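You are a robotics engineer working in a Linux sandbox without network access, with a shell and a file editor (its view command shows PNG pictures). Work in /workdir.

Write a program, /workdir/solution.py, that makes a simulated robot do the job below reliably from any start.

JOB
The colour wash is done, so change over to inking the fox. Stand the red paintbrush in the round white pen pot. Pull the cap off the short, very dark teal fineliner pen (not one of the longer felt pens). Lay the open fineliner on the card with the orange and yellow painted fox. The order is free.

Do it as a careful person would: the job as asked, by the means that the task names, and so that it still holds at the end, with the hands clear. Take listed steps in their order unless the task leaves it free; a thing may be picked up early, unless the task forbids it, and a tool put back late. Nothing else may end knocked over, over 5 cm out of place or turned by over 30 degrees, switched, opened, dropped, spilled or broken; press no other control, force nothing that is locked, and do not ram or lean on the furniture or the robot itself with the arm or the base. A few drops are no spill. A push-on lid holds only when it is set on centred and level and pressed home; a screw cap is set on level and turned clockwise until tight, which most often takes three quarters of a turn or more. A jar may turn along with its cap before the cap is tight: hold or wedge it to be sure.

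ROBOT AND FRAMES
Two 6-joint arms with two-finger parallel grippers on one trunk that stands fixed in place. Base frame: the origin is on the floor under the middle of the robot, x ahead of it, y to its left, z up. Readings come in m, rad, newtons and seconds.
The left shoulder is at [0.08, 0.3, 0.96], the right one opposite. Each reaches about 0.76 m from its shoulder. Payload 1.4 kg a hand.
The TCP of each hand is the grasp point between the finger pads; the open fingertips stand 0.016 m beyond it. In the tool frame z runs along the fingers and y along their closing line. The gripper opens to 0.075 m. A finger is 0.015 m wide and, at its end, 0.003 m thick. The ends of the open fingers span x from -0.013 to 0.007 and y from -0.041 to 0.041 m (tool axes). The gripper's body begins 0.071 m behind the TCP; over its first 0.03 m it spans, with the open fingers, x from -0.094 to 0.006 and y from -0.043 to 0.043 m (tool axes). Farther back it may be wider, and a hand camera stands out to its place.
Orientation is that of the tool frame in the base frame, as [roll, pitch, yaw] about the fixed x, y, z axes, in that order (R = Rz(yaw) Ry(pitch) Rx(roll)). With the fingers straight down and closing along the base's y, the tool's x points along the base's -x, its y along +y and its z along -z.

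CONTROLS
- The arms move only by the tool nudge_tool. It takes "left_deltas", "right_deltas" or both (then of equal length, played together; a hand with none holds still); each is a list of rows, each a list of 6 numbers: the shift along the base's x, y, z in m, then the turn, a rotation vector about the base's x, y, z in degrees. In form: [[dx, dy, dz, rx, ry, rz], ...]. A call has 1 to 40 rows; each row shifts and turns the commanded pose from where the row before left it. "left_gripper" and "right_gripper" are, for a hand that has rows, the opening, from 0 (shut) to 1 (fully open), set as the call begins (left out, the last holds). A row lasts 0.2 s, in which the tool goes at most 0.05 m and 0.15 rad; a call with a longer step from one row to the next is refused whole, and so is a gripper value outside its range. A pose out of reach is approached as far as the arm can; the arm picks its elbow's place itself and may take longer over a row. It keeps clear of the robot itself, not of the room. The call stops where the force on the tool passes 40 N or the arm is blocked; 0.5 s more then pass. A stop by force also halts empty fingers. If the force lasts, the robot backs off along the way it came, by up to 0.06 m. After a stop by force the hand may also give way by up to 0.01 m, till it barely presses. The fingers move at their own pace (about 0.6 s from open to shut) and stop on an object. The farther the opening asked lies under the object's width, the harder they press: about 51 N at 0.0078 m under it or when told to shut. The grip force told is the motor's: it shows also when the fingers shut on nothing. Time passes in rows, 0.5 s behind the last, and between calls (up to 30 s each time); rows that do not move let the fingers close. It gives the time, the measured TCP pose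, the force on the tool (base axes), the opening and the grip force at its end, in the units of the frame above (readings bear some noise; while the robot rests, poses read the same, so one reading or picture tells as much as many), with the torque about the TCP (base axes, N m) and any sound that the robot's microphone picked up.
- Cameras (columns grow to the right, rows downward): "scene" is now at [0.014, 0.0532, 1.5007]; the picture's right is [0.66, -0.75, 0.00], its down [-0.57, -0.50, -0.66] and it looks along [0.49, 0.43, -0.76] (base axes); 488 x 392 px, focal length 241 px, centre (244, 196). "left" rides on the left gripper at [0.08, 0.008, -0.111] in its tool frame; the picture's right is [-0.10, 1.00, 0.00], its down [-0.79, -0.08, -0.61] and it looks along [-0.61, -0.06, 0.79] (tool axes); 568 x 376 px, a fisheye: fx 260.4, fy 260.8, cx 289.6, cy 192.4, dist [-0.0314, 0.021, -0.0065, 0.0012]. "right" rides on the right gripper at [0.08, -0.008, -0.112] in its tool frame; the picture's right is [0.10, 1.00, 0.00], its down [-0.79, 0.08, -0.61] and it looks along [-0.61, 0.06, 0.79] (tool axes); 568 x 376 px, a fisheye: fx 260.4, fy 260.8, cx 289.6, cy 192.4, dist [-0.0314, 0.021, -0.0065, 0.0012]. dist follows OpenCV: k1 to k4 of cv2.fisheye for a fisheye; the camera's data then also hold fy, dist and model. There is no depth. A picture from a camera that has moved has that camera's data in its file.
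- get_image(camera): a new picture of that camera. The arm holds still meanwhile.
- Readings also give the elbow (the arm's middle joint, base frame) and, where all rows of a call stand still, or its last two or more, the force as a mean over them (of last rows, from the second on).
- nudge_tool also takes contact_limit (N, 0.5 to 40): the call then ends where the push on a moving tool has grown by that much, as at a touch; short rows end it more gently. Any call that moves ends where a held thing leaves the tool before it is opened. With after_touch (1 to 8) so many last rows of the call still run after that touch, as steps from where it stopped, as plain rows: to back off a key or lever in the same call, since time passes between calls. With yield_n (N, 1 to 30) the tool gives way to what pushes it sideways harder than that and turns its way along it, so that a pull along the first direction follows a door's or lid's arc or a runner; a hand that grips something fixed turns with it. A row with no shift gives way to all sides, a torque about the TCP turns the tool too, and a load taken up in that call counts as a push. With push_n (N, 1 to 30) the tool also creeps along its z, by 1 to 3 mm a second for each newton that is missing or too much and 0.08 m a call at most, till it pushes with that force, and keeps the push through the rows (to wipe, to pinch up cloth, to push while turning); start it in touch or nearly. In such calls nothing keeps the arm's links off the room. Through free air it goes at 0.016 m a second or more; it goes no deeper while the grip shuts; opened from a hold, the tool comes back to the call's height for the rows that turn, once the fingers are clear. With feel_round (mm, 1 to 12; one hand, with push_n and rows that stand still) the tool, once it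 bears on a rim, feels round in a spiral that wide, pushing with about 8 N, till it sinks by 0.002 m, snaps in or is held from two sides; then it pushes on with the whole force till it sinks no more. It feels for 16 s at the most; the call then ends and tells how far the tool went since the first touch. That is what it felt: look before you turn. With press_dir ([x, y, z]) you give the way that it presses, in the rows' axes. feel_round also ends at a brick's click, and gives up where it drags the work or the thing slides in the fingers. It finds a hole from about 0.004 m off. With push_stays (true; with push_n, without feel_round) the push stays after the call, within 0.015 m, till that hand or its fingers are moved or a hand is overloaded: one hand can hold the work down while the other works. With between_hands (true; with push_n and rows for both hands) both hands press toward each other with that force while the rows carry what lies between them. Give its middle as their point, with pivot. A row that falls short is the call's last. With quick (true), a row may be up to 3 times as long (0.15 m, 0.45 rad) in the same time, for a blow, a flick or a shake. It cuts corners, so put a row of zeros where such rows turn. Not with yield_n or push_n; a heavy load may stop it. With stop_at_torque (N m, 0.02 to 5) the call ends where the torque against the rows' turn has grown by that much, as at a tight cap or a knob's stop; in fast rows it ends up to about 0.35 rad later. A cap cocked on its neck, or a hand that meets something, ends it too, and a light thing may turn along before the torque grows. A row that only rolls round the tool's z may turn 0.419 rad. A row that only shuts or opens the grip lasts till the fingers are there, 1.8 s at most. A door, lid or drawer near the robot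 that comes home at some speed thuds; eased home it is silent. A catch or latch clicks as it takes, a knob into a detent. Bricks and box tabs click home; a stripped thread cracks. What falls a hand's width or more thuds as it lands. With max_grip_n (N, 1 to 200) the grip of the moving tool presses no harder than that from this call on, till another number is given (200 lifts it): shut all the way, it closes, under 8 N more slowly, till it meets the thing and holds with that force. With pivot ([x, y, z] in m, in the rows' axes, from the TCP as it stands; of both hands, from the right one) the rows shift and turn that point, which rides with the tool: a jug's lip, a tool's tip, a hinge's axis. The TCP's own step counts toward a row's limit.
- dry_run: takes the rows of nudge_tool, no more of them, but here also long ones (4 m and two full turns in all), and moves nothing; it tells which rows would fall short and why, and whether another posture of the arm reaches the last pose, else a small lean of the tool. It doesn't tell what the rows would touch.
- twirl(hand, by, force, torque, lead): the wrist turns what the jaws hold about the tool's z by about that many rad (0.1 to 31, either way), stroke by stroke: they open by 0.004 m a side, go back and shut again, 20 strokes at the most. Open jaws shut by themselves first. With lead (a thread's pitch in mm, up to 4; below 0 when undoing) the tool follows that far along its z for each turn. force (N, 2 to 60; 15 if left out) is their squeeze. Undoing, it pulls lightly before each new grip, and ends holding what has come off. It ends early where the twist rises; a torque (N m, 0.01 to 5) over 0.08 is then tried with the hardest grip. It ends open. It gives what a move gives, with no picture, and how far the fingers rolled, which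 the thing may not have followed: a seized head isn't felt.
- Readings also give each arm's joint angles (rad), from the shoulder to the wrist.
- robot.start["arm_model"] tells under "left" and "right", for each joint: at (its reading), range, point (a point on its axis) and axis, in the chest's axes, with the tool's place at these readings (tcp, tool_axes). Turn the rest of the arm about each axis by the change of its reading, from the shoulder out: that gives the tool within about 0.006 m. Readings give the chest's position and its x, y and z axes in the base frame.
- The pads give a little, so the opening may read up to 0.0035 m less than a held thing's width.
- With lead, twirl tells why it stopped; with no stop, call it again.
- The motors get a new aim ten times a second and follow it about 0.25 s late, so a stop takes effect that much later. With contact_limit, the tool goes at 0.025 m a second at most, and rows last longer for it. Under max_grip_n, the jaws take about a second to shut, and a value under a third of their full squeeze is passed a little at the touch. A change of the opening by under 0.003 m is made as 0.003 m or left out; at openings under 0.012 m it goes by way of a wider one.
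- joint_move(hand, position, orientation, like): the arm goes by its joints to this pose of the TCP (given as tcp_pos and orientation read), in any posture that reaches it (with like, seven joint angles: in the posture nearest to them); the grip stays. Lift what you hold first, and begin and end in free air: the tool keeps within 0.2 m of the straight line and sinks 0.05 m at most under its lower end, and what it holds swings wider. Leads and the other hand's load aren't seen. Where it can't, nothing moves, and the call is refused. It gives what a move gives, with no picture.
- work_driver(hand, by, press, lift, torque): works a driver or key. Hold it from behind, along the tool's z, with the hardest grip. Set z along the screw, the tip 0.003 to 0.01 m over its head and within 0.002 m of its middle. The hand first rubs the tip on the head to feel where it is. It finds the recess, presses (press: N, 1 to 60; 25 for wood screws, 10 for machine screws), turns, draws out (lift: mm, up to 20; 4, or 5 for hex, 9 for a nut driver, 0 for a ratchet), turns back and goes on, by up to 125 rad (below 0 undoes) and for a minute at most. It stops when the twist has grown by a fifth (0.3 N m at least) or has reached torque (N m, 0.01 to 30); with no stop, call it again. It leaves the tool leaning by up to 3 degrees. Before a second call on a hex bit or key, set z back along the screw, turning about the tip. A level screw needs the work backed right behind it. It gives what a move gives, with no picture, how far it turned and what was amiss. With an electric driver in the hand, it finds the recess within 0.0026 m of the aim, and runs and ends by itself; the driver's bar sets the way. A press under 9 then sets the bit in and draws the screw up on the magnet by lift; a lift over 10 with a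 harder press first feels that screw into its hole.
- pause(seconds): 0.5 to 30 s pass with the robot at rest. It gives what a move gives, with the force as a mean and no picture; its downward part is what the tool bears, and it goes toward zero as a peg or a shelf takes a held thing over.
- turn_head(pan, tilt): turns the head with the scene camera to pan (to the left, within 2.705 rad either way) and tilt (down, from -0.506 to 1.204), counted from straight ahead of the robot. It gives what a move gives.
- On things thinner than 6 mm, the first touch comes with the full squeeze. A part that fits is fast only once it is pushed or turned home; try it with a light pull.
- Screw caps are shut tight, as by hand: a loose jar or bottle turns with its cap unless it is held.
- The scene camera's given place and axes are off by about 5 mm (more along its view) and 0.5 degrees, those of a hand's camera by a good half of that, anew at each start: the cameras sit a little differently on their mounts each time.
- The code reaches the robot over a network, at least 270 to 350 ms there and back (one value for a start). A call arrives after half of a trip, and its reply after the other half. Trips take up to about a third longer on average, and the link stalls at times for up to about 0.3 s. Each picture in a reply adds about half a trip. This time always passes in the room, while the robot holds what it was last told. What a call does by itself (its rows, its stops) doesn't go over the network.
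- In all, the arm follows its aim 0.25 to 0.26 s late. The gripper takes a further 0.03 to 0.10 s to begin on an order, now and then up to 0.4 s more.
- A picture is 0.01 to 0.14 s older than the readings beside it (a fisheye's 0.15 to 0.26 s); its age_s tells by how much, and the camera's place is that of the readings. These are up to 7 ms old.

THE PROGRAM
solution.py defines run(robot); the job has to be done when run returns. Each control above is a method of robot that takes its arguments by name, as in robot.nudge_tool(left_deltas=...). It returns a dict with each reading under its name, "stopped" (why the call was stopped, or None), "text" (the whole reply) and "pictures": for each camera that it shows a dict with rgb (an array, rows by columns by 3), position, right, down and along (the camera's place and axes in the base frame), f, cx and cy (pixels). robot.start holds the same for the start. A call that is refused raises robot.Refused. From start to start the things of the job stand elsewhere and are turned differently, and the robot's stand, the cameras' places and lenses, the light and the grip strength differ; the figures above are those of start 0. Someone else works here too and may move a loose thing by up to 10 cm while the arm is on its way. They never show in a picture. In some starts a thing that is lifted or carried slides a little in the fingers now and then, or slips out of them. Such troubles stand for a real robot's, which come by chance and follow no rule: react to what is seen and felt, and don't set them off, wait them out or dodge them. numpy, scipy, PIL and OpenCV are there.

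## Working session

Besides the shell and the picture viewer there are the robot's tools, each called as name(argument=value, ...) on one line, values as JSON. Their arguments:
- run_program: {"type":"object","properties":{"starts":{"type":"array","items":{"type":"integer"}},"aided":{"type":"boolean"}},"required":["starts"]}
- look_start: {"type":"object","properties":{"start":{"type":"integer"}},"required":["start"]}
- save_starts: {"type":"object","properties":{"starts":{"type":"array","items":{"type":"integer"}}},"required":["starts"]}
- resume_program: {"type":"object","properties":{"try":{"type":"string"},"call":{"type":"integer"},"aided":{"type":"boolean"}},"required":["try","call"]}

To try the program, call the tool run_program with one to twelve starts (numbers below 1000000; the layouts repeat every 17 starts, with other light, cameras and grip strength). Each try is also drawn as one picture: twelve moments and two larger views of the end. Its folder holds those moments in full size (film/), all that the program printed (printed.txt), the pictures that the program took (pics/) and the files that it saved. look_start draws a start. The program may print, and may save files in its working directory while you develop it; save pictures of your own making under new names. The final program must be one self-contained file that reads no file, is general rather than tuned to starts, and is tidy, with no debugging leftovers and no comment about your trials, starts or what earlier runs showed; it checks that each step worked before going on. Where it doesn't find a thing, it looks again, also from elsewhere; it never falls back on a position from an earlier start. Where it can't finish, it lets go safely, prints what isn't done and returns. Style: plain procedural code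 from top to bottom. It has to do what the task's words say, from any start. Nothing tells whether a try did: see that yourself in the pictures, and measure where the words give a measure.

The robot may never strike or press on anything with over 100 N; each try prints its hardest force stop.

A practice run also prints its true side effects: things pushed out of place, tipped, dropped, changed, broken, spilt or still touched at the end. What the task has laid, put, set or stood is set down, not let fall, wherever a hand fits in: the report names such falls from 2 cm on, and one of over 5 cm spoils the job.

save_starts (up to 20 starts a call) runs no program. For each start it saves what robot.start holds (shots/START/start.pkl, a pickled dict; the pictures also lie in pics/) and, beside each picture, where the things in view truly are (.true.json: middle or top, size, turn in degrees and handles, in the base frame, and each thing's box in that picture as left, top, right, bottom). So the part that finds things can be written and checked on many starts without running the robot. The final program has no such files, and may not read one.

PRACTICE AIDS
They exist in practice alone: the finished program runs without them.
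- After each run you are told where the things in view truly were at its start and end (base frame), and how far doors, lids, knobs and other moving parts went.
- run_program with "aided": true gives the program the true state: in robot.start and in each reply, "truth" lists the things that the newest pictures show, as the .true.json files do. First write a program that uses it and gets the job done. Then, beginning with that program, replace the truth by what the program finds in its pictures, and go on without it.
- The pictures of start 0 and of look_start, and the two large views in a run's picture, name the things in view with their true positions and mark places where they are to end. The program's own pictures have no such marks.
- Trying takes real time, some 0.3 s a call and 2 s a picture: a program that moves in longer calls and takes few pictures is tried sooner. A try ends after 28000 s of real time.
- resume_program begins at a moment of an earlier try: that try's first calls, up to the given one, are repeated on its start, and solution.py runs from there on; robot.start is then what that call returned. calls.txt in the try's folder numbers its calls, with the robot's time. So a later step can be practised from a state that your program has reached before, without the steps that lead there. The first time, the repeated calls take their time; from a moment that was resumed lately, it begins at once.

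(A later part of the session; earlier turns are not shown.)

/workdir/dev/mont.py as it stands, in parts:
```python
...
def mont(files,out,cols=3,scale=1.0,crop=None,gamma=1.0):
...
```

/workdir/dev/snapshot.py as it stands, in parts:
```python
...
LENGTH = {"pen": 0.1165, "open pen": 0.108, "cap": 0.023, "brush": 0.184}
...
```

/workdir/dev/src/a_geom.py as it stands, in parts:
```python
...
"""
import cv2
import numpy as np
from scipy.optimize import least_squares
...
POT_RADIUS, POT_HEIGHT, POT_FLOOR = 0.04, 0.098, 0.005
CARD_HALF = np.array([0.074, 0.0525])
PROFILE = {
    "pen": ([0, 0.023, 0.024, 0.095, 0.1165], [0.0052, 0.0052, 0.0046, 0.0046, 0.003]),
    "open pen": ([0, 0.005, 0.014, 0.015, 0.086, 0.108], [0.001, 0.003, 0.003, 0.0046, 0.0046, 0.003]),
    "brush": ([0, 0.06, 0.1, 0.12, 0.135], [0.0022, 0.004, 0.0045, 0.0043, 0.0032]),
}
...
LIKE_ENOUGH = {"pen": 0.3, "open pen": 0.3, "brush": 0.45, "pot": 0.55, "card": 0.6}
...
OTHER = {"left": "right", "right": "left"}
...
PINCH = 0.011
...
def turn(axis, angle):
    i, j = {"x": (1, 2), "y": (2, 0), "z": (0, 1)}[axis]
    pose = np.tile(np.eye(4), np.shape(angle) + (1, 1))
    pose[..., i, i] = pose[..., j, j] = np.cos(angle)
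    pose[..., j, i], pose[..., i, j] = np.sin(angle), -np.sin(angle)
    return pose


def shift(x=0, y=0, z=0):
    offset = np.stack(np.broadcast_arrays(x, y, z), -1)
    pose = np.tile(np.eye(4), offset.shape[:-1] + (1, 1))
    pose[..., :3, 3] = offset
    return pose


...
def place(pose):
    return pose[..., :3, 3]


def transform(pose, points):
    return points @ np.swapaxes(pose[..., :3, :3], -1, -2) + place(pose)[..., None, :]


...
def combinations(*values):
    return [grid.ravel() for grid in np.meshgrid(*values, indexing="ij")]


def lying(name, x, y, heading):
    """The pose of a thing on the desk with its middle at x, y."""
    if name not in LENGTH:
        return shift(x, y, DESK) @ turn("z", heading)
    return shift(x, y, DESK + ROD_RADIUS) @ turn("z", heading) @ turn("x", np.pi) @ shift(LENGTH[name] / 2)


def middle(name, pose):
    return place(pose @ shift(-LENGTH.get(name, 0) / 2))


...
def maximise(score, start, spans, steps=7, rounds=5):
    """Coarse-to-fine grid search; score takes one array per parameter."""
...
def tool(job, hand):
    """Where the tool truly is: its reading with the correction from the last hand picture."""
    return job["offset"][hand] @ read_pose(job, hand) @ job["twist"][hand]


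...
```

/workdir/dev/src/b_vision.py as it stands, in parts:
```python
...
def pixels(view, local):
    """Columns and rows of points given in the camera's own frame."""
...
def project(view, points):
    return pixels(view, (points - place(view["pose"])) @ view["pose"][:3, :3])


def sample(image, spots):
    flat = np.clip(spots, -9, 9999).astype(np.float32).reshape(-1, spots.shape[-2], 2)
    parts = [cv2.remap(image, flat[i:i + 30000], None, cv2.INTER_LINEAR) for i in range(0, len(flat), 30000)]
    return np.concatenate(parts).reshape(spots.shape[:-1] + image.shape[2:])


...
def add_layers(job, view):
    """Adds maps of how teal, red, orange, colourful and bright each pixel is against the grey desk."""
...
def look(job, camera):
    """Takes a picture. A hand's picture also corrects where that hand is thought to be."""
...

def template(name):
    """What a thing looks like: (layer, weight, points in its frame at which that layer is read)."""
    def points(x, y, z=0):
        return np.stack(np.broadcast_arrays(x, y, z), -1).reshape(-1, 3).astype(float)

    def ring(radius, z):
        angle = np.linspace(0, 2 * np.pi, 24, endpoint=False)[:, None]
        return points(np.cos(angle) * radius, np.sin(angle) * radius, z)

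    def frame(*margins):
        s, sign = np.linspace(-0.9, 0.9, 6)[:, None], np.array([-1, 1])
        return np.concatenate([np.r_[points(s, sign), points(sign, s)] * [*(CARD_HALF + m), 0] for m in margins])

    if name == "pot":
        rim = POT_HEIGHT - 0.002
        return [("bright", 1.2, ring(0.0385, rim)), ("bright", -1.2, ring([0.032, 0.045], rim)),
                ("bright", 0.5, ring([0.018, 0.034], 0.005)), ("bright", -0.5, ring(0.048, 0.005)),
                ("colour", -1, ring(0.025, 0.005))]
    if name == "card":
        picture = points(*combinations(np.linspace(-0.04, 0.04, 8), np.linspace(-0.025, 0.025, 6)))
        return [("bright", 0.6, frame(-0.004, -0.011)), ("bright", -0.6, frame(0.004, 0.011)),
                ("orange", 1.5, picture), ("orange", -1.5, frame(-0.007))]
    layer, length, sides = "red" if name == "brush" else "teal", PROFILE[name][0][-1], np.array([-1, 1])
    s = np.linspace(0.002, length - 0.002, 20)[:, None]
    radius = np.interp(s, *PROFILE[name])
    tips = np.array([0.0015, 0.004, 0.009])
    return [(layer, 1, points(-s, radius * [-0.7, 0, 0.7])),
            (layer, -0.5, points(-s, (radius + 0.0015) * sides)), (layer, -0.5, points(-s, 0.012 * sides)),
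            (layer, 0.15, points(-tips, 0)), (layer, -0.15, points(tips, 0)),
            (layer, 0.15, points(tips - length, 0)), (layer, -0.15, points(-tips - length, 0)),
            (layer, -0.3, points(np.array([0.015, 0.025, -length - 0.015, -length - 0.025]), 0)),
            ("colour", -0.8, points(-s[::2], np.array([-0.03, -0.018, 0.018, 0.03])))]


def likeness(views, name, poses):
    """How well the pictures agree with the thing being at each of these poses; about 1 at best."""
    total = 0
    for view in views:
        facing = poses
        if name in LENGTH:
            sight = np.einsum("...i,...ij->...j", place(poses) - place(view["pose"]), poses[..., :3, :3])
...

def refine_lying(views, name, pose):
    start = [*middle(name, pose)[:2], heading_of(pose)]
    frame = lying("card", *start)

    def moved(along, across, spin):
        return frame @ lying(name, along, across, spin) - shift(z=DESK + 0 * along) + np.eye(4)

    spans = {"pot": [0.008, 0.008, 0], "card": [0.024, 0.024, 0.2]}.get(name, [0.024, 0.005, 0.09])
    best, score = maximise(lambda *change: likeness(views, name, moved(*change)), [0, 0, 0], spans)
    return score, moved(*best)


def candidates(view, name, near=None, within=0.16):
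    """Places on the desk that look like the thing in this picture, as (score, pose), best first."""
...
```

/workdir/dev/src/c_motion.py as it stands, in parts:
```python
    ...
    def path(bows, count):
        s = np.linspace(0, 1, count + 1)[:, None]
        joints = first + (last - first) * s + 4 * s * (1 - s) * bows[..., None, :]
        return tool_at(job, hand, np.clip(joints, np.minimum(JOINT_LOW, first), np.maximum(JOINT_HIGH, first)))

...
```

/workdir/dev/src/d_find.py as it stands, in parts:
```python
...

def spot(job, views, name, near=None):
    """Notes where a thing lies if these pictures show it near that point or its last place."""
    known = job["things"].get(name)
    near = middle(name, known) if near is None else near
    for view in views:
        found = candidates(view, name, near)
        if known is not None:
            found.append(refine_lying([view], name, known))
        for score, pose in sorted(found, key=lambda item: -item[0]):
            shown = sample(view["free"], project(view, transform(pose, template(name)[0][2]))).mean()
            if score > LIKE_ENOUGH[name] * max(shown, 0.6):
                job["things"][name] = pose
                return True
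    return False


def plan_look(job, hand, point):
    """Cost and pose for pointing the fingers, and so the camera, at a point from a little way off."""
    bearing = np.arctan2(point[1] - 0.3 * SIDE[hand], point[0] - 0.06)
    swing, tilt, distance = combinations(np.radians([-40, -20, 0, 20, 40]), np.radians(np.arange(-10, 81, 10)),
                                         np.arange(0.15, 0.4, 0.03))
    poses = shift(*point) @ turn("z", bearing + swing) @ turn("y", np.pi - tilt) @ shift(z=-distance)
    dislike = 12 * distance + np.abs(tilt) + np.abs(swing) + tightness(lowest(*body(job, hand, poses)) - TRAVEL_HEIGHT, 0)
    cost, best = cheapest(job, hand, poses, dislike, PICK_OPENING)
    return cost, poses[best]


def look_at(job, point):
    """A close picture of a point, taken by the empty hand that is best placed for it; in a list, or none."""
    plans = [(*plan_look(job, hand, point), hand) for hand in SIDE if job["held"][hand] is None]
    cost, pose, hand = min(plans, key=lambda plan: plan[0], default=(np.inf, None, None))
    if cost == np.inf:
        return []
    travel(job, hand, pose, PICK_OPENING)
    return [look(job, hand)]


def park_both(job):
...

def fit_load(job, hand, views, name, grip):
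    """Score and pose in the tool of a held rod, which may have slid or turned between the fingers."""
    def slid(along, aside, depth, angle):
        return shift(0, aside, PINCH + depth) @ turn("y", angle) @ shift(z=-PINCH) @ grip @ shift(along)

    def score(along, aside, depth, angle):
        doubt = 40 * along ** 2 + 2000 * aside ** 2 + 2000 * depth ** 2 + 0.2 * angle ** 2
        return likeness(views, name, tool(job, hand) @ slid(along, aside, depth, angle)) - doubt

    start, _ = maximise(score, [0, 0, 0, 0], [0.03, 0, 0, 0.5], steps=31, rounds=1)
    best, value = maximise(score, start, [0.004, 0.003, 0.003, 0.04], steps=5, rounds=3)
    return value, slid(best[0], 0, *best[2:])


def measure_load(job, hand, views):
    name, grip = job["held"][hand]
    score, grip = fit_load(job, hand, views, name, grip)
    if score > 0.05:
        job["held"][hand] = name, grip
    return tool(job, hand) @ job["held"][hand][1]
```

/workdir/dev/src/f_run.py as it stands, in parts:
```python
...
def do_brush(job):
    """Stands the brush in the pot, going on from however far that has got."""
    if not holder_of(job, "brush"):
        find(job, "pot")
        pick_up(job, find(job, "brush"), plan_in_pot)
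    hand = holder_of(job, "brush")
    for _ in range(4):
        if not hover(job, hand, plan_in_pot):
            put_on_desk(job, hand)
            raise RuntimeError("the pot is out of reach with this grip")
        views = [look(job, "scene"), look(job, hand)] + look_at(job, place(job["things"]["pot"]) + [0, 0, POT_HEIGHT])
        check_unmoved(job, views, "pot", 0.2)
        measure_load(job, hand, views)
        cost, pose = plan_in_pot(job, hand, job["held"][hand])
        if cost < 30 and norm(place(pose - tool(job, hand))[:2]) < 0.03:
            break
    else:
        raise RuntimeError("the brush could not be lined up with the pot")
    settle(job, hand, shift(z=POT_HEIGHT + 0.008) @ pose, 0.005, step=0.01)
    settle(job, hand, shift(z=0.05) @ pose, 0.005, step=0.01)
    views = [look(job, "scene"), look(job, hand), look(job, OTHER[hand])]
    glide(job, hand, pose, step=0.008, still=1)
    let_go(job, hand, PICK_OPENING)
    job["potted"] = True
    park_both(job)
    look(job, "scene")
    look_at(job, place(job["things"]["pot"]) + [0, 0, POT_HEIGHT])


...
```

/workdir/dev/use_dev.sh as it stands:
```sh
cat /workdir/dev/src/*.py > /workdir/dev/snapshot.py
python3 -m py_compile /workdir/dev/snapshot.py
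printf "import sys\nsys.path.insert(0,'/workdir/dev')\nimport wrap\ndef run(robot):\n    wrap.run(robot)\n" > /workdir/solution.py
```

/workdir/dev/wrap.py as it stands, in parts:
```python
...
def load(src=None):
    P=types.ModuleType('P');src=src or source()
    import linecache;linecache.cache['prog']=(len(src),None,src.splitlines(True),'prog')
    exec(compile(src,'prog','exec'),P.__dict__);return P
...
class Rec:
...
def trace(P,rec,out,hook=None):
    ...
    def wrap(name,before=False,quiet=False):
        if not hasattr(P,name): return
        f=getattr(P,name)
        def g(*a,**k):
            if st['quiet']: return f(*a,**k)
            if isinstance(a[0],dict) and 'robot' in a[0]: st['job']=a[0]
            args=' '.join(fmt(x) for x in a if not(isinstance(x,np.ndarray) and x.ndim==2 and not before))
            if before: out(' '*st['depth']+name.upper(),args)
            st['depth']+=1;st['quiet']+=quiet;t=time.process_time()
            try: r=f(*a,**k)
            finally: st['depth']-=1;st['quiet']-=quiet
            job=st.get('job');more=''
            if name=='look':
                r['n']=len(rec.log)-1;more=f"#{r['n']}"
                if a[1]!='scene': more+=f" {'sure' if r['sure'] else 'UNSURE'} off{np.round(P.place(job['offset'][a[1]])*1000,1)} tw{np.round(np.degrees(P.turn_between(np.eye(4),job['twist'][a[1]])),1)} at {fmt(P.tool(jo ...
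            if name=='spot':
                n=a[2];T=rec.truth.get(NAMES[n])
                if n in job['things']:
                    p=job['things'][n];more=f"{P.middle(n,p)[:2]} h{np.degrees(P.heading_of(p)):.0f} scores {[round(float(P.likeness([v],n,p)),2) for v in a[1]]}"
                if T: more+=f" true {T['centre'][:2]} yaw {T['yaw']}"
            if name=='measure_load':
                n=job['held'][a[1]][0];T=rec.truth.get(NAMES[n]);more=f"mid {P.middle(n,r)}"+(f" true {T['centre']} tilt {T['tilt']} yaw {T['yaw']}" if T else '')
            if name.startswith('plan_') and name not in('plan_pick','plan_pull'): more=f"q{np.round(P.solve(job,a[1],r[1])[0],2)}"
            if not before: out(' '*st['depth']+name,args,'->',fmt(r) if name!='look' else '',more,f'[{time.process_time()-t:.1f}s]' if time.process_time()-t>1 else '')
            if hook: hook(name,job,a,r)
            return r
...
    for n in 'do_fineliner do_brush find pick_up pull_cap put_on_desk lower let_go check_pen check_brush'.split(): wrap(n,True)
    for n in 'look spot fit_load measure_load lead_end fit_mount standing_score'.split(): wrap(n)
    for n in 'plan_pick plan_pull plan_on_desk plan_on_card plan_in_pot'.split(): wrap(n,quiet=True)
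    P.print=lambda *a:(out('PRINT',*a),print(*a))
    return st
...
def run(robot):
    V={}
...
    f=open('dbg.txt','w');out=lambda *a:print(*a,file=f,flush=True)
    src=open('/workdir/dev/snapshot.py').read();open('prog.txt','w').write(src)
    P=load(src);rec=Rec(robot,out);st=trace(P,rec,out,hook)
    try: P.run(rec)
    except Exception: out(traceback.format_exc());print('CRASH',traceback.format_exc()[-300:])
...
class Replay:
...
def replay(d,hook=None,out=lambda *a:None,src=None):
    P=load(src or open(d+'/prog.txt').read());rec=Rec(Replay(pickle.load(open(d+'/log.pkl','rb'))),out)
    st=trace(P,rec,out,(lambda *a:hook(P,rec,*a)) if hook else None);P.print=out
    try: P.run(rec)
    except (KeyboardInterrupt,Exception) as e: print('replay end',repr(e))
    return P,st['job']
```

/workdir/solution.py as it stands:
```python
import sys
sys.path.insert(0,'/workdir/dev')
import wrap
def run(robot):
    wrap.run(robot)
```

View /workdir/runs/007_start10/film.png

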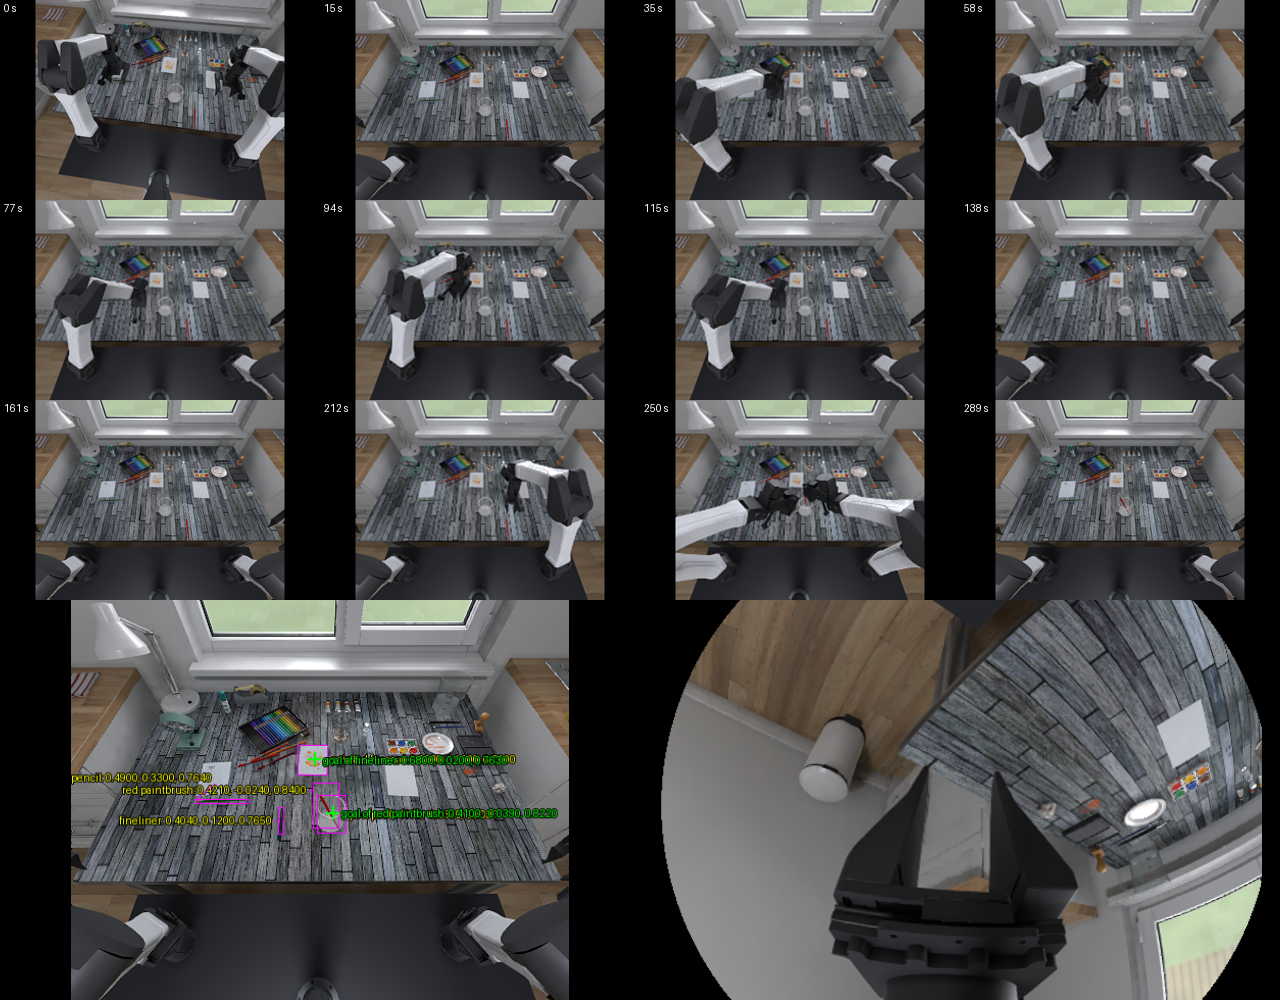

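```bash
cd /workdir && cat > dev/views.py <<'EOF'
"""replays a run and caches its views + snapshots"""
import sys,os,pickle,copy;sys.path.insert(0,'/workdir/dev')
import wrap,numpy as np,cv2,glob
from mont import mont
def rd(r): return r if '/' in r else sorted(glob.glob('/workdir/runs/'+r.replace('_','*_start')))[-1]
def views(r):
    d=rd(r);f=d+'/views.pkl'
    if not os.path.exists(f):
        V={}
        def hook(P,rec,name,job,a,r):
            if name=='look': V[r['n']]=wrap.snap(job,r,rec)
        P,job=wrap.replay(d,hook);pickle.dump((V,{k:job[k] for k in('grain','mapped','room')}),open(f,'wb'))
    V,M=pickle.load(open(f,'rb'))
    for v in V.values(): v['job'].update(M)
    return V
def layered(P,v): v=dict(v);P.add_layers(v['job'],v);return v
def bgr(v,g=0.7): return np.ascontiguousarray((255*(v['rgb'][...,::-1]/255.)**g).astype(np.uint8))
def grey(l): return cv2.cvtColor(np.clip(l*255,0,255).astype(np.uint8),cv2.COLOR_GRAY2BGR)
def draw(P,im,v,name,pose,col=(0,255,255)):
    if name in P.LENGTH:
        for k,p in enumerate(P.project(v,P.transform(pose,np.array([[0,0,0],[-P.LENGTH[name],0,0.]])))): cv2.circle(im,tuple(int(round(x)) for x in p),5-2*k,col,1)
    else:
        for p in P.project(v,P.transform(pose,P.template(name)[0][2])): cv2.circle(im,tuple(int(round(x)) for x in p),1,col,1)
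def label(im,t): cv2.putText(im,str(t),(3,14),0,0.5,(0,255,255),1);return im
def show(ims,cols=3,scale=1.0):
    if os.path.exists('/workdir/tmp/a.png'): os.remove('/workdir/tmp/a.png')
    mont(ims,'/workdir/tmp/a.png',cols,scale)
EOF
python3 - <<'EOF'
p='/workdir/dev/wrap.py';s=open(p).read()
s=s.replace("def run(robot):\n    f=open","""def snap(job,v,rec):
    j={k:dict(job[k]) for k in('things','held','offset','twist','mount')};j['reading']={k:x for k,x in job['reading'].items() if k!='pictures'};j['potted']=job['potted']
    return dict({k:x for k,x in v.items() if not(isinstance(x,np.ndarray) and x.dtype!=np.uint8 and x.size>100)},job=j,truth=dict(rec.truth))
def run(robot):
    V={}
    def hook(name,job,a,r):
        if name=='look': V[r['n']]=snap(job,r,rec)
    f=open""").replace("rec=Rec(robot,out);trace(P,rec,out)","rec=Rec(robot,out);st=trace(P,rec,out,hook)").replace("finally: pickle.dump(rec.log,open('log.pkl','wb'))","finally: pickle.dump(rec.log,open('log.pkl','wb'));pickle.dump((V,{k:st['job'].get(k) for k in('grain','mapped','room')}),open('views.pkl','wb'))")
s=s.replace("let_go travel check_pen","let_go check_pen").replace("        setattr(P,name,g)","        g.__name__=name;setattr(P,name,g)")
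open(p,'w').write(s)
EOF
cd dev && python3 - <<'EOF'
from views import *
P=wrap.load();V=views('007_10');ims=[]
for n in (12,15,18,20):
    v=layered(P,V[n]);ims+=[label(bgr(v)[:300,140:440].copy(),n),grey(v['teal'])[:300,140:440]]
for n in (103,110): ims+=[label(bgr(V[n])[:300,140:440].copy(),n)]
ims+=[cv2.resize(bgr(V[100])[130:280,200:350],None,fx=2,fy=2),cv2.resize(bgr(V[101]),None,fx=.52,fy=.52)]
show(ims,4,1.3)
EOF
```

```text
(no output)
```

View /workdir/tmp/a.png

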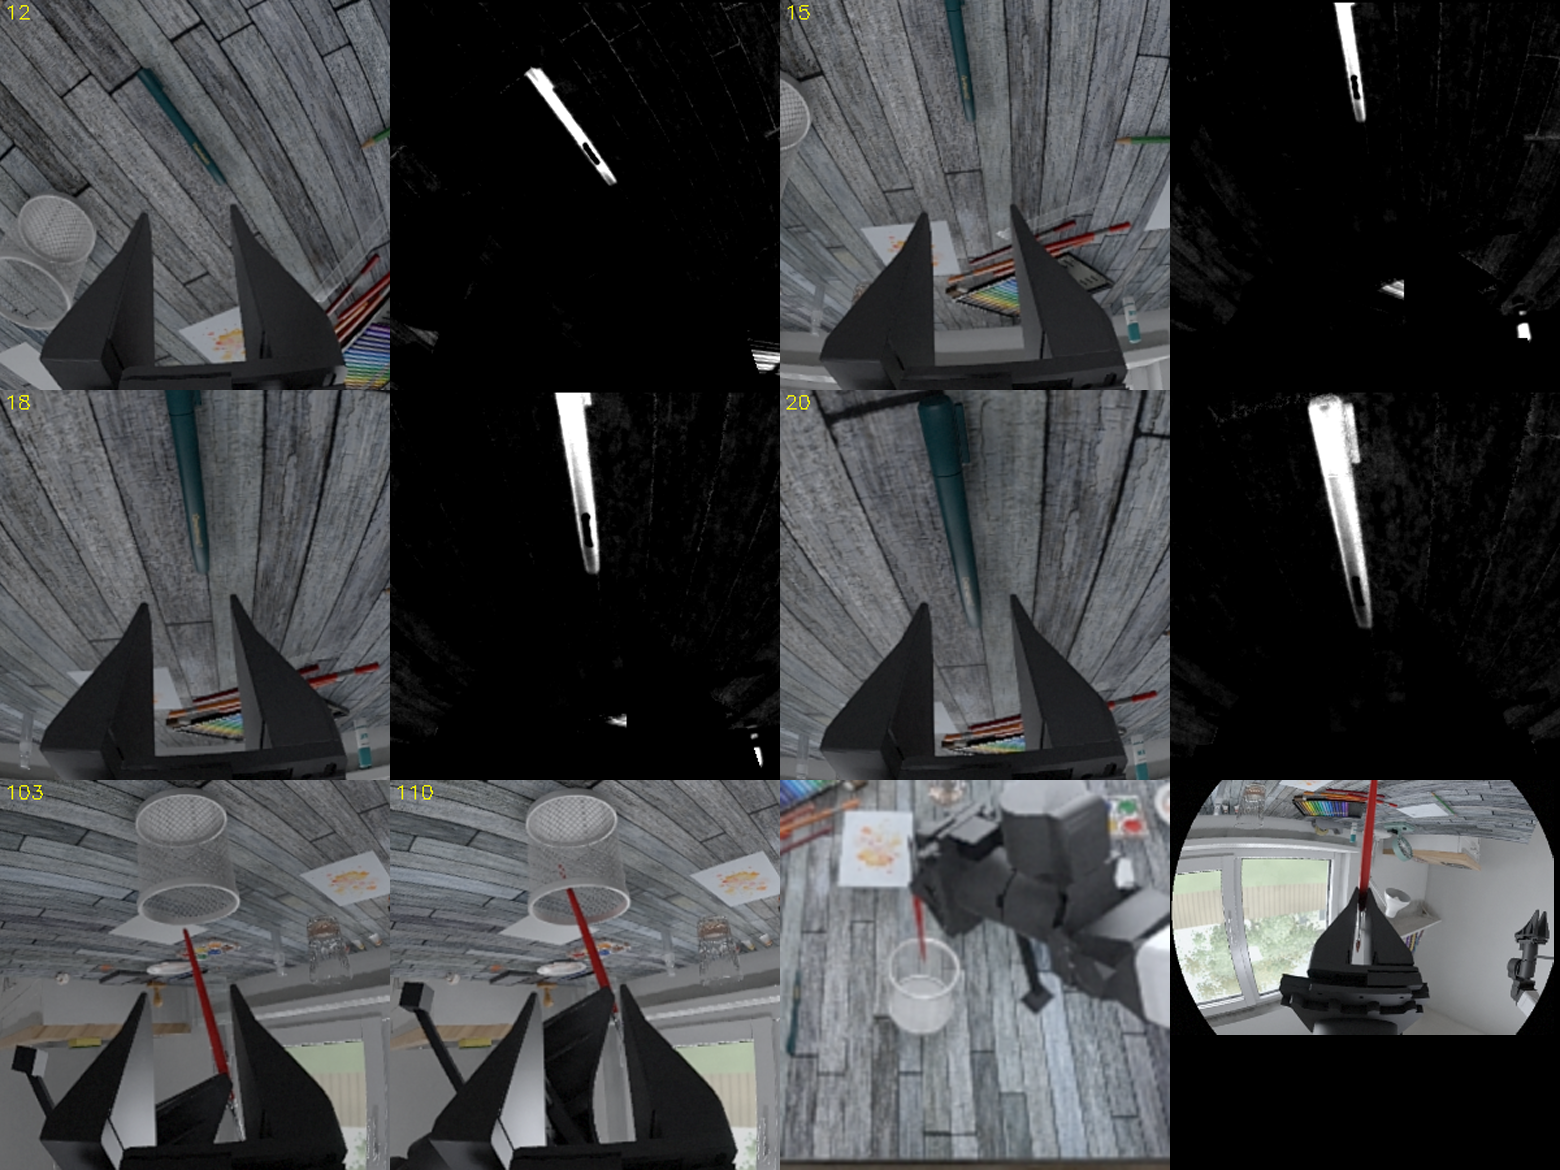

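```bash
cd /workdir && python3 - <<'EOF'
import re
p='dev/src/b_vision.py';s=open(p).read()
s=s.replace('''def sample(image, spots):
    flat = np.clip(spots, -9, 9999).astype(np.float32).reshape(-1, spots.shape[-2], 2)
    parts = [cv2.remap(image, flat[i:i + 30000], None, cv2.INTER_LINEAR) for i in range(0, len(flat), 30000)]
    return np.concatenate(parts).reshape(spots.shape[:-1] + image.shape[2:])
''','''def sample(image, spots):
    flat = np.clip(spots, -9, 9999).astype(np.float32).reshape(-1, spots.shape[-2], 2)
    return cv2.remap(image, flat, None, cv2.INTER_LINEAR).reshape(spots.shape[:-1] + image.shape[2:])
''')
a=s.index("def template(name):");b=s.index("def refine_lying")
s=s[:a]+'''@cache
def template(name):
    """What a thing looks like: a layer, a weight, and points at which that layer is higher than at their partners."""
    def points(x, y, z=0):
        return np.stack(np.broadcast_arrays(x, y, z), -1).reshape(-1, 3).astype(np.float32)

    def ring(radius, z):
        angle = np.linspace(0, 2 * np.pi, 24, endpoint=False)[:, None]
        return points(np.cos(angle) * radius, np.sin(angle) * radius, z)

    def frame(*margins):
        s = np.linspace(-0.9, 0.9, 6)[:, None]
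        return np.concatenate([np.r_[points(s, sides), points(sides, s)] * points(*(CARD_HALF + m)) for m in margins])

    sides = np.array([-1, 1])
    if name == "pot":
        rim = POT_HEIGHT - 0.002
        return [("bright", 1.2, ring([0.0385, 0.0385], rim), ring([0.032, 0.045], rim)),
                ("bright", 0.5, ring([0.018, 0.034], POT_FLOOR), ring([0.048, 0.054], POT_FLOOR)),
                ("colour", -1, ring(0.025, POT_FLOOR), None)]
    if name == "card":
        fox = points(*combinations(np.linspace(-0.04, 0.04, 8), np.linspace(-0.025, 0.025, 6)))
        return [("bright", 0.6, frame(-0.004, -0.011), frame(0.004, 0.011)), ("orange", 1.5, fox, None),
                ("orange", -1.5, frame(-0.007), None)]
    layer, length = "red" if name == "brush" else "teal", PROFILE[name][0][-1]
    s, tips = np.linspace(0.002, length - 0.002, 20)[:, None], np.array([0.0015, 0.004, 0.009])
    radius = np.interp(s, *PROFILE[name])
    return [(layer, 0.5, points(-s, (radius - 0.001) * sides), points(-s, (radius + 0.0012) * sides)),
            (layer, 0.5, points(-s, 0.001 * sides), points(-s, 0.012 * sides)),
            (layer, 0.15, points(-tips, 0), points(tips, 0)),
            (layer, 0.15, points(tips - length, 0), points(-tips - length, 0)),
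            (layer, -0.3, points(np.array([0.015, 0.025, -length - 0.015, -length - 0.025]), 0), None),
            ("colour", -0.8, points(-s[::2], np.array([-0.03, -0.018, 0.018, 0.03])), None)]


def likeness(views, name, poses):
    """How well the pictures agree with the thing being at each of these poses; about 1 at best."""
    total = 0
    for view in views:
        facing = poses
        if name in LENGTH:
            sight = np.einsum("...i,...ij->...j", place(poses) - place(view["pose"]), poses[..., :3, :3])
            facing = poses @ turn("x", np.arctan2(-sight[..., 1], sight[..., 2]))
        local = (np.linalg.inv(view["pose"]) @ facing).astype(np.float32)
        for layer, weight, points, partners in template(name):
            spots = pixels(view, transform(local, points))
            values, shown = sample(view[layer], spots), sample(view["free"], spots)
            if partners is not None:
                spots = pixels(view, transform(local, partners))
                values, shown = values - sample(view[layer], spots), shown * sample(view["free"], spots)
            total = total + weight * (values * shown).mean(-1) / np.maximum(shown.mean(-1), 0.5)
    return total / len(views)


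'''+s[b:]
open(p,'w').write(s)
p='dev/src/a_geom.py';s=open(p).read()
s=s.replace('import cv2\n','from functools import cache\n\nimport cv2\n')
open(p,'w').write(s)
p='dev/src/d_find.py';s=open(p).read()
a=s.index("def spot(");b=s.index("def plan_look")
s=s[:a]+'''def spot(job, views, name, near=None):
    """Notes where a thing lies if these pictures show it near that point, or else at or near its last place."""
    found = []
    if near is None:
        near = middle(name, job["things"][name])
        found = [refine_lying([view], name, job["things"][name]) for view in views]
    found += [(0.8 * score if found else score, pose) for view in views for score, pose in candidates(view, name, near)]
    score, pose = max(found, key=lambda item: item[0], default=(0, None))
    if score > LIKE_ENOUGH[name]:
        job["things"][name] = pose
    return score > LIKE_ENOUGH[name]


'''+s[b:]
a=s.index("def fit_load(")
s=s[:a]+'''def fit_load(job, hand, views, name, grip, play=0.003):
    """Score and pose in the tool of a held rod, which may have slid or turned between the fingers."""
    def slid(along, aside, depth, angle):
        return shift(0, aside, PINCH + depth) @ turn("y", angle) @ shift(z=-PINCH) @ grip @ shift(along)

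    def score(along, aside, depth, angle):
        doubt = 40 * along ** 2 + 0.02 * (aside ** 2 + depth ** 2) / play ** 2 + 0.2 * angle ** 2
        return likeness(views, name, tool(job, hand) @ slid(along, aside, depth, angle)) - doubt

    best, _ = maximise(score, [0, 0, 0, 0], [0, play, play, 0.5], steps=15, rounds=1)
    best, _ = maximise(score, best, [0.03, 0, 0, 0.4], steps=31, rounds=1)
    best, value = maximise(score, best, [0.004, 0.002, 0.002, 0.03], steps=5, rounds=3)
    return value, slid(*best)


def measure_load(job, hand, views, play=0.003):
    name, grip = job["held"][hand]
    score, grip = fit_load(job, hand, views, name, grip, play)
    if score > 0.1:
        job["held"][hand] = name, grip
    return tool(job, hand) @ job["held"][hand][1]
'''
open(p,'w').write(s)
p='dev/src/f_run.py';s=open(p).read()
s=s.replace('''        views = [look(job, "scene"), look(job, hand)] + look_at(job, place(job["things"]["pot"]) + [0, 0, POT_HEIGHT])
''','''        look(job, hand)
        views = look_at(job, place(job["things"]["pot"]) + [0, 0, POT_HEIGHT]) + [look(job, "scene")]
''').replace("measure_load(job, hand, views)\n","measure_load(job, hand, views, play=0.012)\n").replace('''    views = [look(job, "scene"), look(job, hand), look(job, OTHER[hand])]
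''','''    views = [look(job, "scene"), look(job, OTHER[hand])]
''')
open(p,'w').write(s)
EOF
cd dev && python3 - <<'EOF'
from views import *
P=wrap.load();V=views('007_10')
for name,ns,p0 in (('pen',(12,15,18,20),P.lying('pen',0.4036,0.1264,np.pi)),('brush',(84,87,90,92),P.lying('brush',0.3112,-0.1626,np.pi))):
  for n in ns:
    v=layered(P,V[n]);o=[]
    for p in (p0,p0@P.shift(-P.PROFILE[name][0][-1])@P.turn('z',np.pi)):
        sc,q=P.refine_lying([v],name,p);o+=[round(sc,2),P.middle(name,q)[:2]]
    print(n,o)
EOF
sh use_dev.sh
```

```text
12 [np.float32(1.01), array([0.4032, 0.1265]), np.float32(0.99), array([0.403 , 0.1262])]
15 [np.float32(0.82), array([0.4053, 0.1263]), np.float32(0.8), array([0.4053, 0.1264])]
18 [np.float32(0.77), array([0.4079, 0.1262]), np.float32(0.75), array([0.4083, 0.1263])]
20 [np.float32(0.7), array([0.4053, 0.1262]), np.float32(0.68), array([0.4053, 0.1262])]
84 [np.float32(1.12), array([ 0.3112, -0.1627]), np.float32(1.02), array([ 0.2622, -0.1628])]
87 [np.float32(1.14), array([ 0.3118, -0.1626]), np.float32(1.03), array([ 0.2628, -0.1627])]
90 [np.float32(1.1), array([ 0.3123, -0.1627]), np.float32(0.93), array([ 0.2622, -0.1634])]
92 [np.float32(1.13), array([ 0.3118, -0.1627]), np.float32(0.94), array([ 0.2633, -0.1622])]
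```

run_program(starts=[10,0,9], aided=true)

```text
start 10: the program ran to its end; ended at 257 s after 114 calls; force stops 0; side effects: none; picture: runs/008_start10/film.png
truly, at the start (base frame, m): red paintbrush middle [0.308, -0.17, 0.764], turned -90.0 degrees; pen pot middle [0.41, -0.039, 0.809], turned -16.0 degrees; fineliner middle [0.404, 0.12, 0.765], turned -90.0 degrees; painted fox card middle [0.68, 0.02, 0.76], turned -92.0 degrees; pencil middle [0.49, 0.33, 0.764], turned -87.0 degrees; fineliner cap middle [0.355, 0.121, 0.765], turned -90.0 degrees; blank card middle [0.585, -0.3, 0.76], turned -93.0 degrees; pencil sketch card middle [0.59, 0.378, 0.76], turned -86.0 degrees; clear ruler middle [0.612, 0.205, 0.761], turned -60.0 degrees; scarlet pen cap middle [0.646, 0.287, 0.764], turned -157.0 degrees; dark red pen cap middle [0.635, 0.212, 0.764], turned -146.0 degrees; salmon pen cap middle [0.677, 0.243, 0.764], turned -145.0 degrees; scarlet felt pen middle [0.673, 0.223, 0.764], turned -157.0 degrees; orange paint pan middle [0.715, -0.292, 0.766], turned -90.0 degrees; yellow paint pan middle [0.715, -0.33, 0.766], turned -50.0 degrees; dark red felt pen middle [0.673, 0.154, 0.764], turned -146.0 degrees
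truly, at the end (base frame, m): red paintbrush middle [0.424, -0.026, 0.84], turned -85.0 degrees; pen pot middle [0.41, -0.039, 0.809], turned -16.0 degrees; fineliner middle [0.684, 0.013, 0.766], turned -60.0 degrees; painted fox card middle [0.675, 0.023, 0.76], turned -92.0 degrees; pencil middle [0.49, 0.33, 0.764], turned -87.0 degrees
truly, parts that move: spray button slides from 0 (shut) to 5 (open) mm: -0 at the start, -0 to -0 on the way, -0 at the end

start 0: the program ran to its end; ended at 231 s after 110 calls; force stops 0; side effects: none; picture: runs/008_start0/film.png
truly, at the start (base frame, m): red paintbrush middle [0.479, 0.097, 0.764], turned -45.0 degrees; pen pot middle [0.425, 0.274, 0.809], turned -20.0 degrees; fineliner middle [0.342, 0.37, 0.765], turned -45.0 degrees; painted fox card middle [0.608, 0.495, 0.76], turned -47.0 degrees; fineliner cap middle [0.306, 0.336, 0.765], turned -45.0 degrees; clear ruler middle [0.429, 0.578, 0.761], turned -15.0 degrees; dark red pen cap middle [0.44, 0.599, 0.764], turned -101.0 degrees; dark red felt pen middle [0.509, 0.585, 0.764], turned -101.0 degrees; pencil middle [0.255, 0.58, 0.764], turned -42.0 degrees; scarlet felt pen middle [0.46, 0.634, 0.764], turned -112.0 degrees; orange felt pen middle [0.571, 0.605, 0.764], turned 73.0 degrees; salmon pen cap middle [0.448, 0.65, 0.764], turned -100.0 degrees; salmon felt pen middle [0.517, 0.637, 0.764], turned -100.0 degrees; scarlet pen cap middle [0.395, 0.66, 0.764], turned -112.0 degrees; orange pen cap middle [0.638, 0.585, 0.764], turned 73.0 degrees; blank card middle [0.767, 0.202, 0.76], turned -48.0 degrees
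truly, at the end (base frame, m): red paintbrush middle [0.444, 0.274, 0.84], turned -104.0 degrees; pen pot middle [0.425, 0.274, 0.809], turned -20.0 degrees; fineliner middle [0.58, 0.471, 0.766], turned -57.0 degrees; painted fox card middle [0.608, 0.495, 0.76], turned -47.0 degrees; pencil middle [0.255, 0.58, 0.764], turned -42.0 degrees; pencil sketch card middle [0.291, 0.684, 0.76], turned -41.0 degrees; clear ruler middle [0.429, 0.578, 0.761], turned -15.0 degrees; scarlet pen cap middle [0.395, 0.66, 0.764], turned -112.0 degrees; dark red pen cap middle [0.44, 0.599, 0.764], turned -101.0 degrees; salmon pen cap middle [0.448, 0.65, 0.764], turned -100.0 degrees; scarlet felt pen middle [0.46, 0.634, 0.764], turned -112.0 degrees; dark red felt pen middle [0.509, 0.585, 0.764], turned -101.0 degrees
truly, parts that move: spray button slides from 0 (shut) to 5 (open) mm: -0 at the start, -0 to -0 on the way, -0 at the end

start 9: the program ran to its end; ended at 252 s after 112 calls; force stops 0; side effects: none; picture: runs/008_start9/film.png
truly, at the start (base frame, m): red paintbrush middle [0.479, -0.185, 0.764], turned -45.0 degrees; pen pot middle [0.424, -0.049, 0.809], turned 17.0 degrees; fineliner middle [0.342, 0.088, 0.765], turned -45.0 degrees; painted fox card middle [0.608, 0.212, 0.76], turned -47.0 degrees; clear ruler middle [0.429, 0.295, 0.761], turned -15.0 degrees; dark red pen cap middle [0.44, 0.316, 0.764], turned -101.0 degrees; scarlet pen cap middle [0.395, 0.377, 0.764], turned -112.0 degrees; salmon pen cap middle [0.448, 0.367, 0.764], turned -100.0 degrees; scarlet felt pen middle [0.46, 0.351, 0.764], turned -112.0 degrees; dark red felt pen middle [0.509, 0.302, 0.764], turned -101.0 degrees; salmon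 felt pen middle [0.517, 0.355, 0.764], turned -100.0 degrees; pencil middle [0.255, 0.297, 0.764], turned -42.0 degrees; pencil sketch card middle [0.291, 0.402, 0.76], turned -41.0 degrees; orange felt pen middle [0.571, 0.323, 0.764], turned 73.0 degrees; plum felt pen middle [0.547, 0.452, 0.766], turned 173.0 degrees; violet felt pen middle [0.557, 0.451, 0.766], turned 173.0 degrees
truly, at the end (base frame, m): red paintbrush middle [0.439, -0.038, 0.841], turned -75.0 degrees; pen pot middle [0.424, -0.049, 0.809], turned 17.0 degrees; fineliner middle [0.602, 0.204, 0.765], turned -17.0 degrees; painted fox card middle [0.607, 0.213, 0.76], turned -47.0 degrees; fan rotor middle [0.313, 0.603, 0.875], turned to 0.0 degrees (shut 0.0, open 360.0); pencil sketch card middle [0.291, 0.402, 0.76], turned -41.0 degrees; card drying fan middle [0.329, 0.618, 0.846], turned -45.0 degrees; pencil middle [0.255, 0.297, 0.764], turned -42.0 degrees; clear ruler middle [0.429, 0.295, 0.761], turned -15.0 degrees; scarlet felt pen middle [0.46, 0.351, 0.764], turned -112.0 degrees; desk lamp middle [0.364, 0.789, 0.988], turned -33.0 degrees
truly, parts that move: fan switch slides from 0 (shut) to 12 (open) mm: 0 at the start, 0 to 0 on the way, 0 at the end; fan rotor turns from 0 (shut) to 360 (open) degrees: 0 at the start, 0 to 0 on the way, 0 at the end; spray button slides from 0 (shut) to 5 (open) mm: -0 at the start, -0 to -0 on the way, -0 at the end
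```

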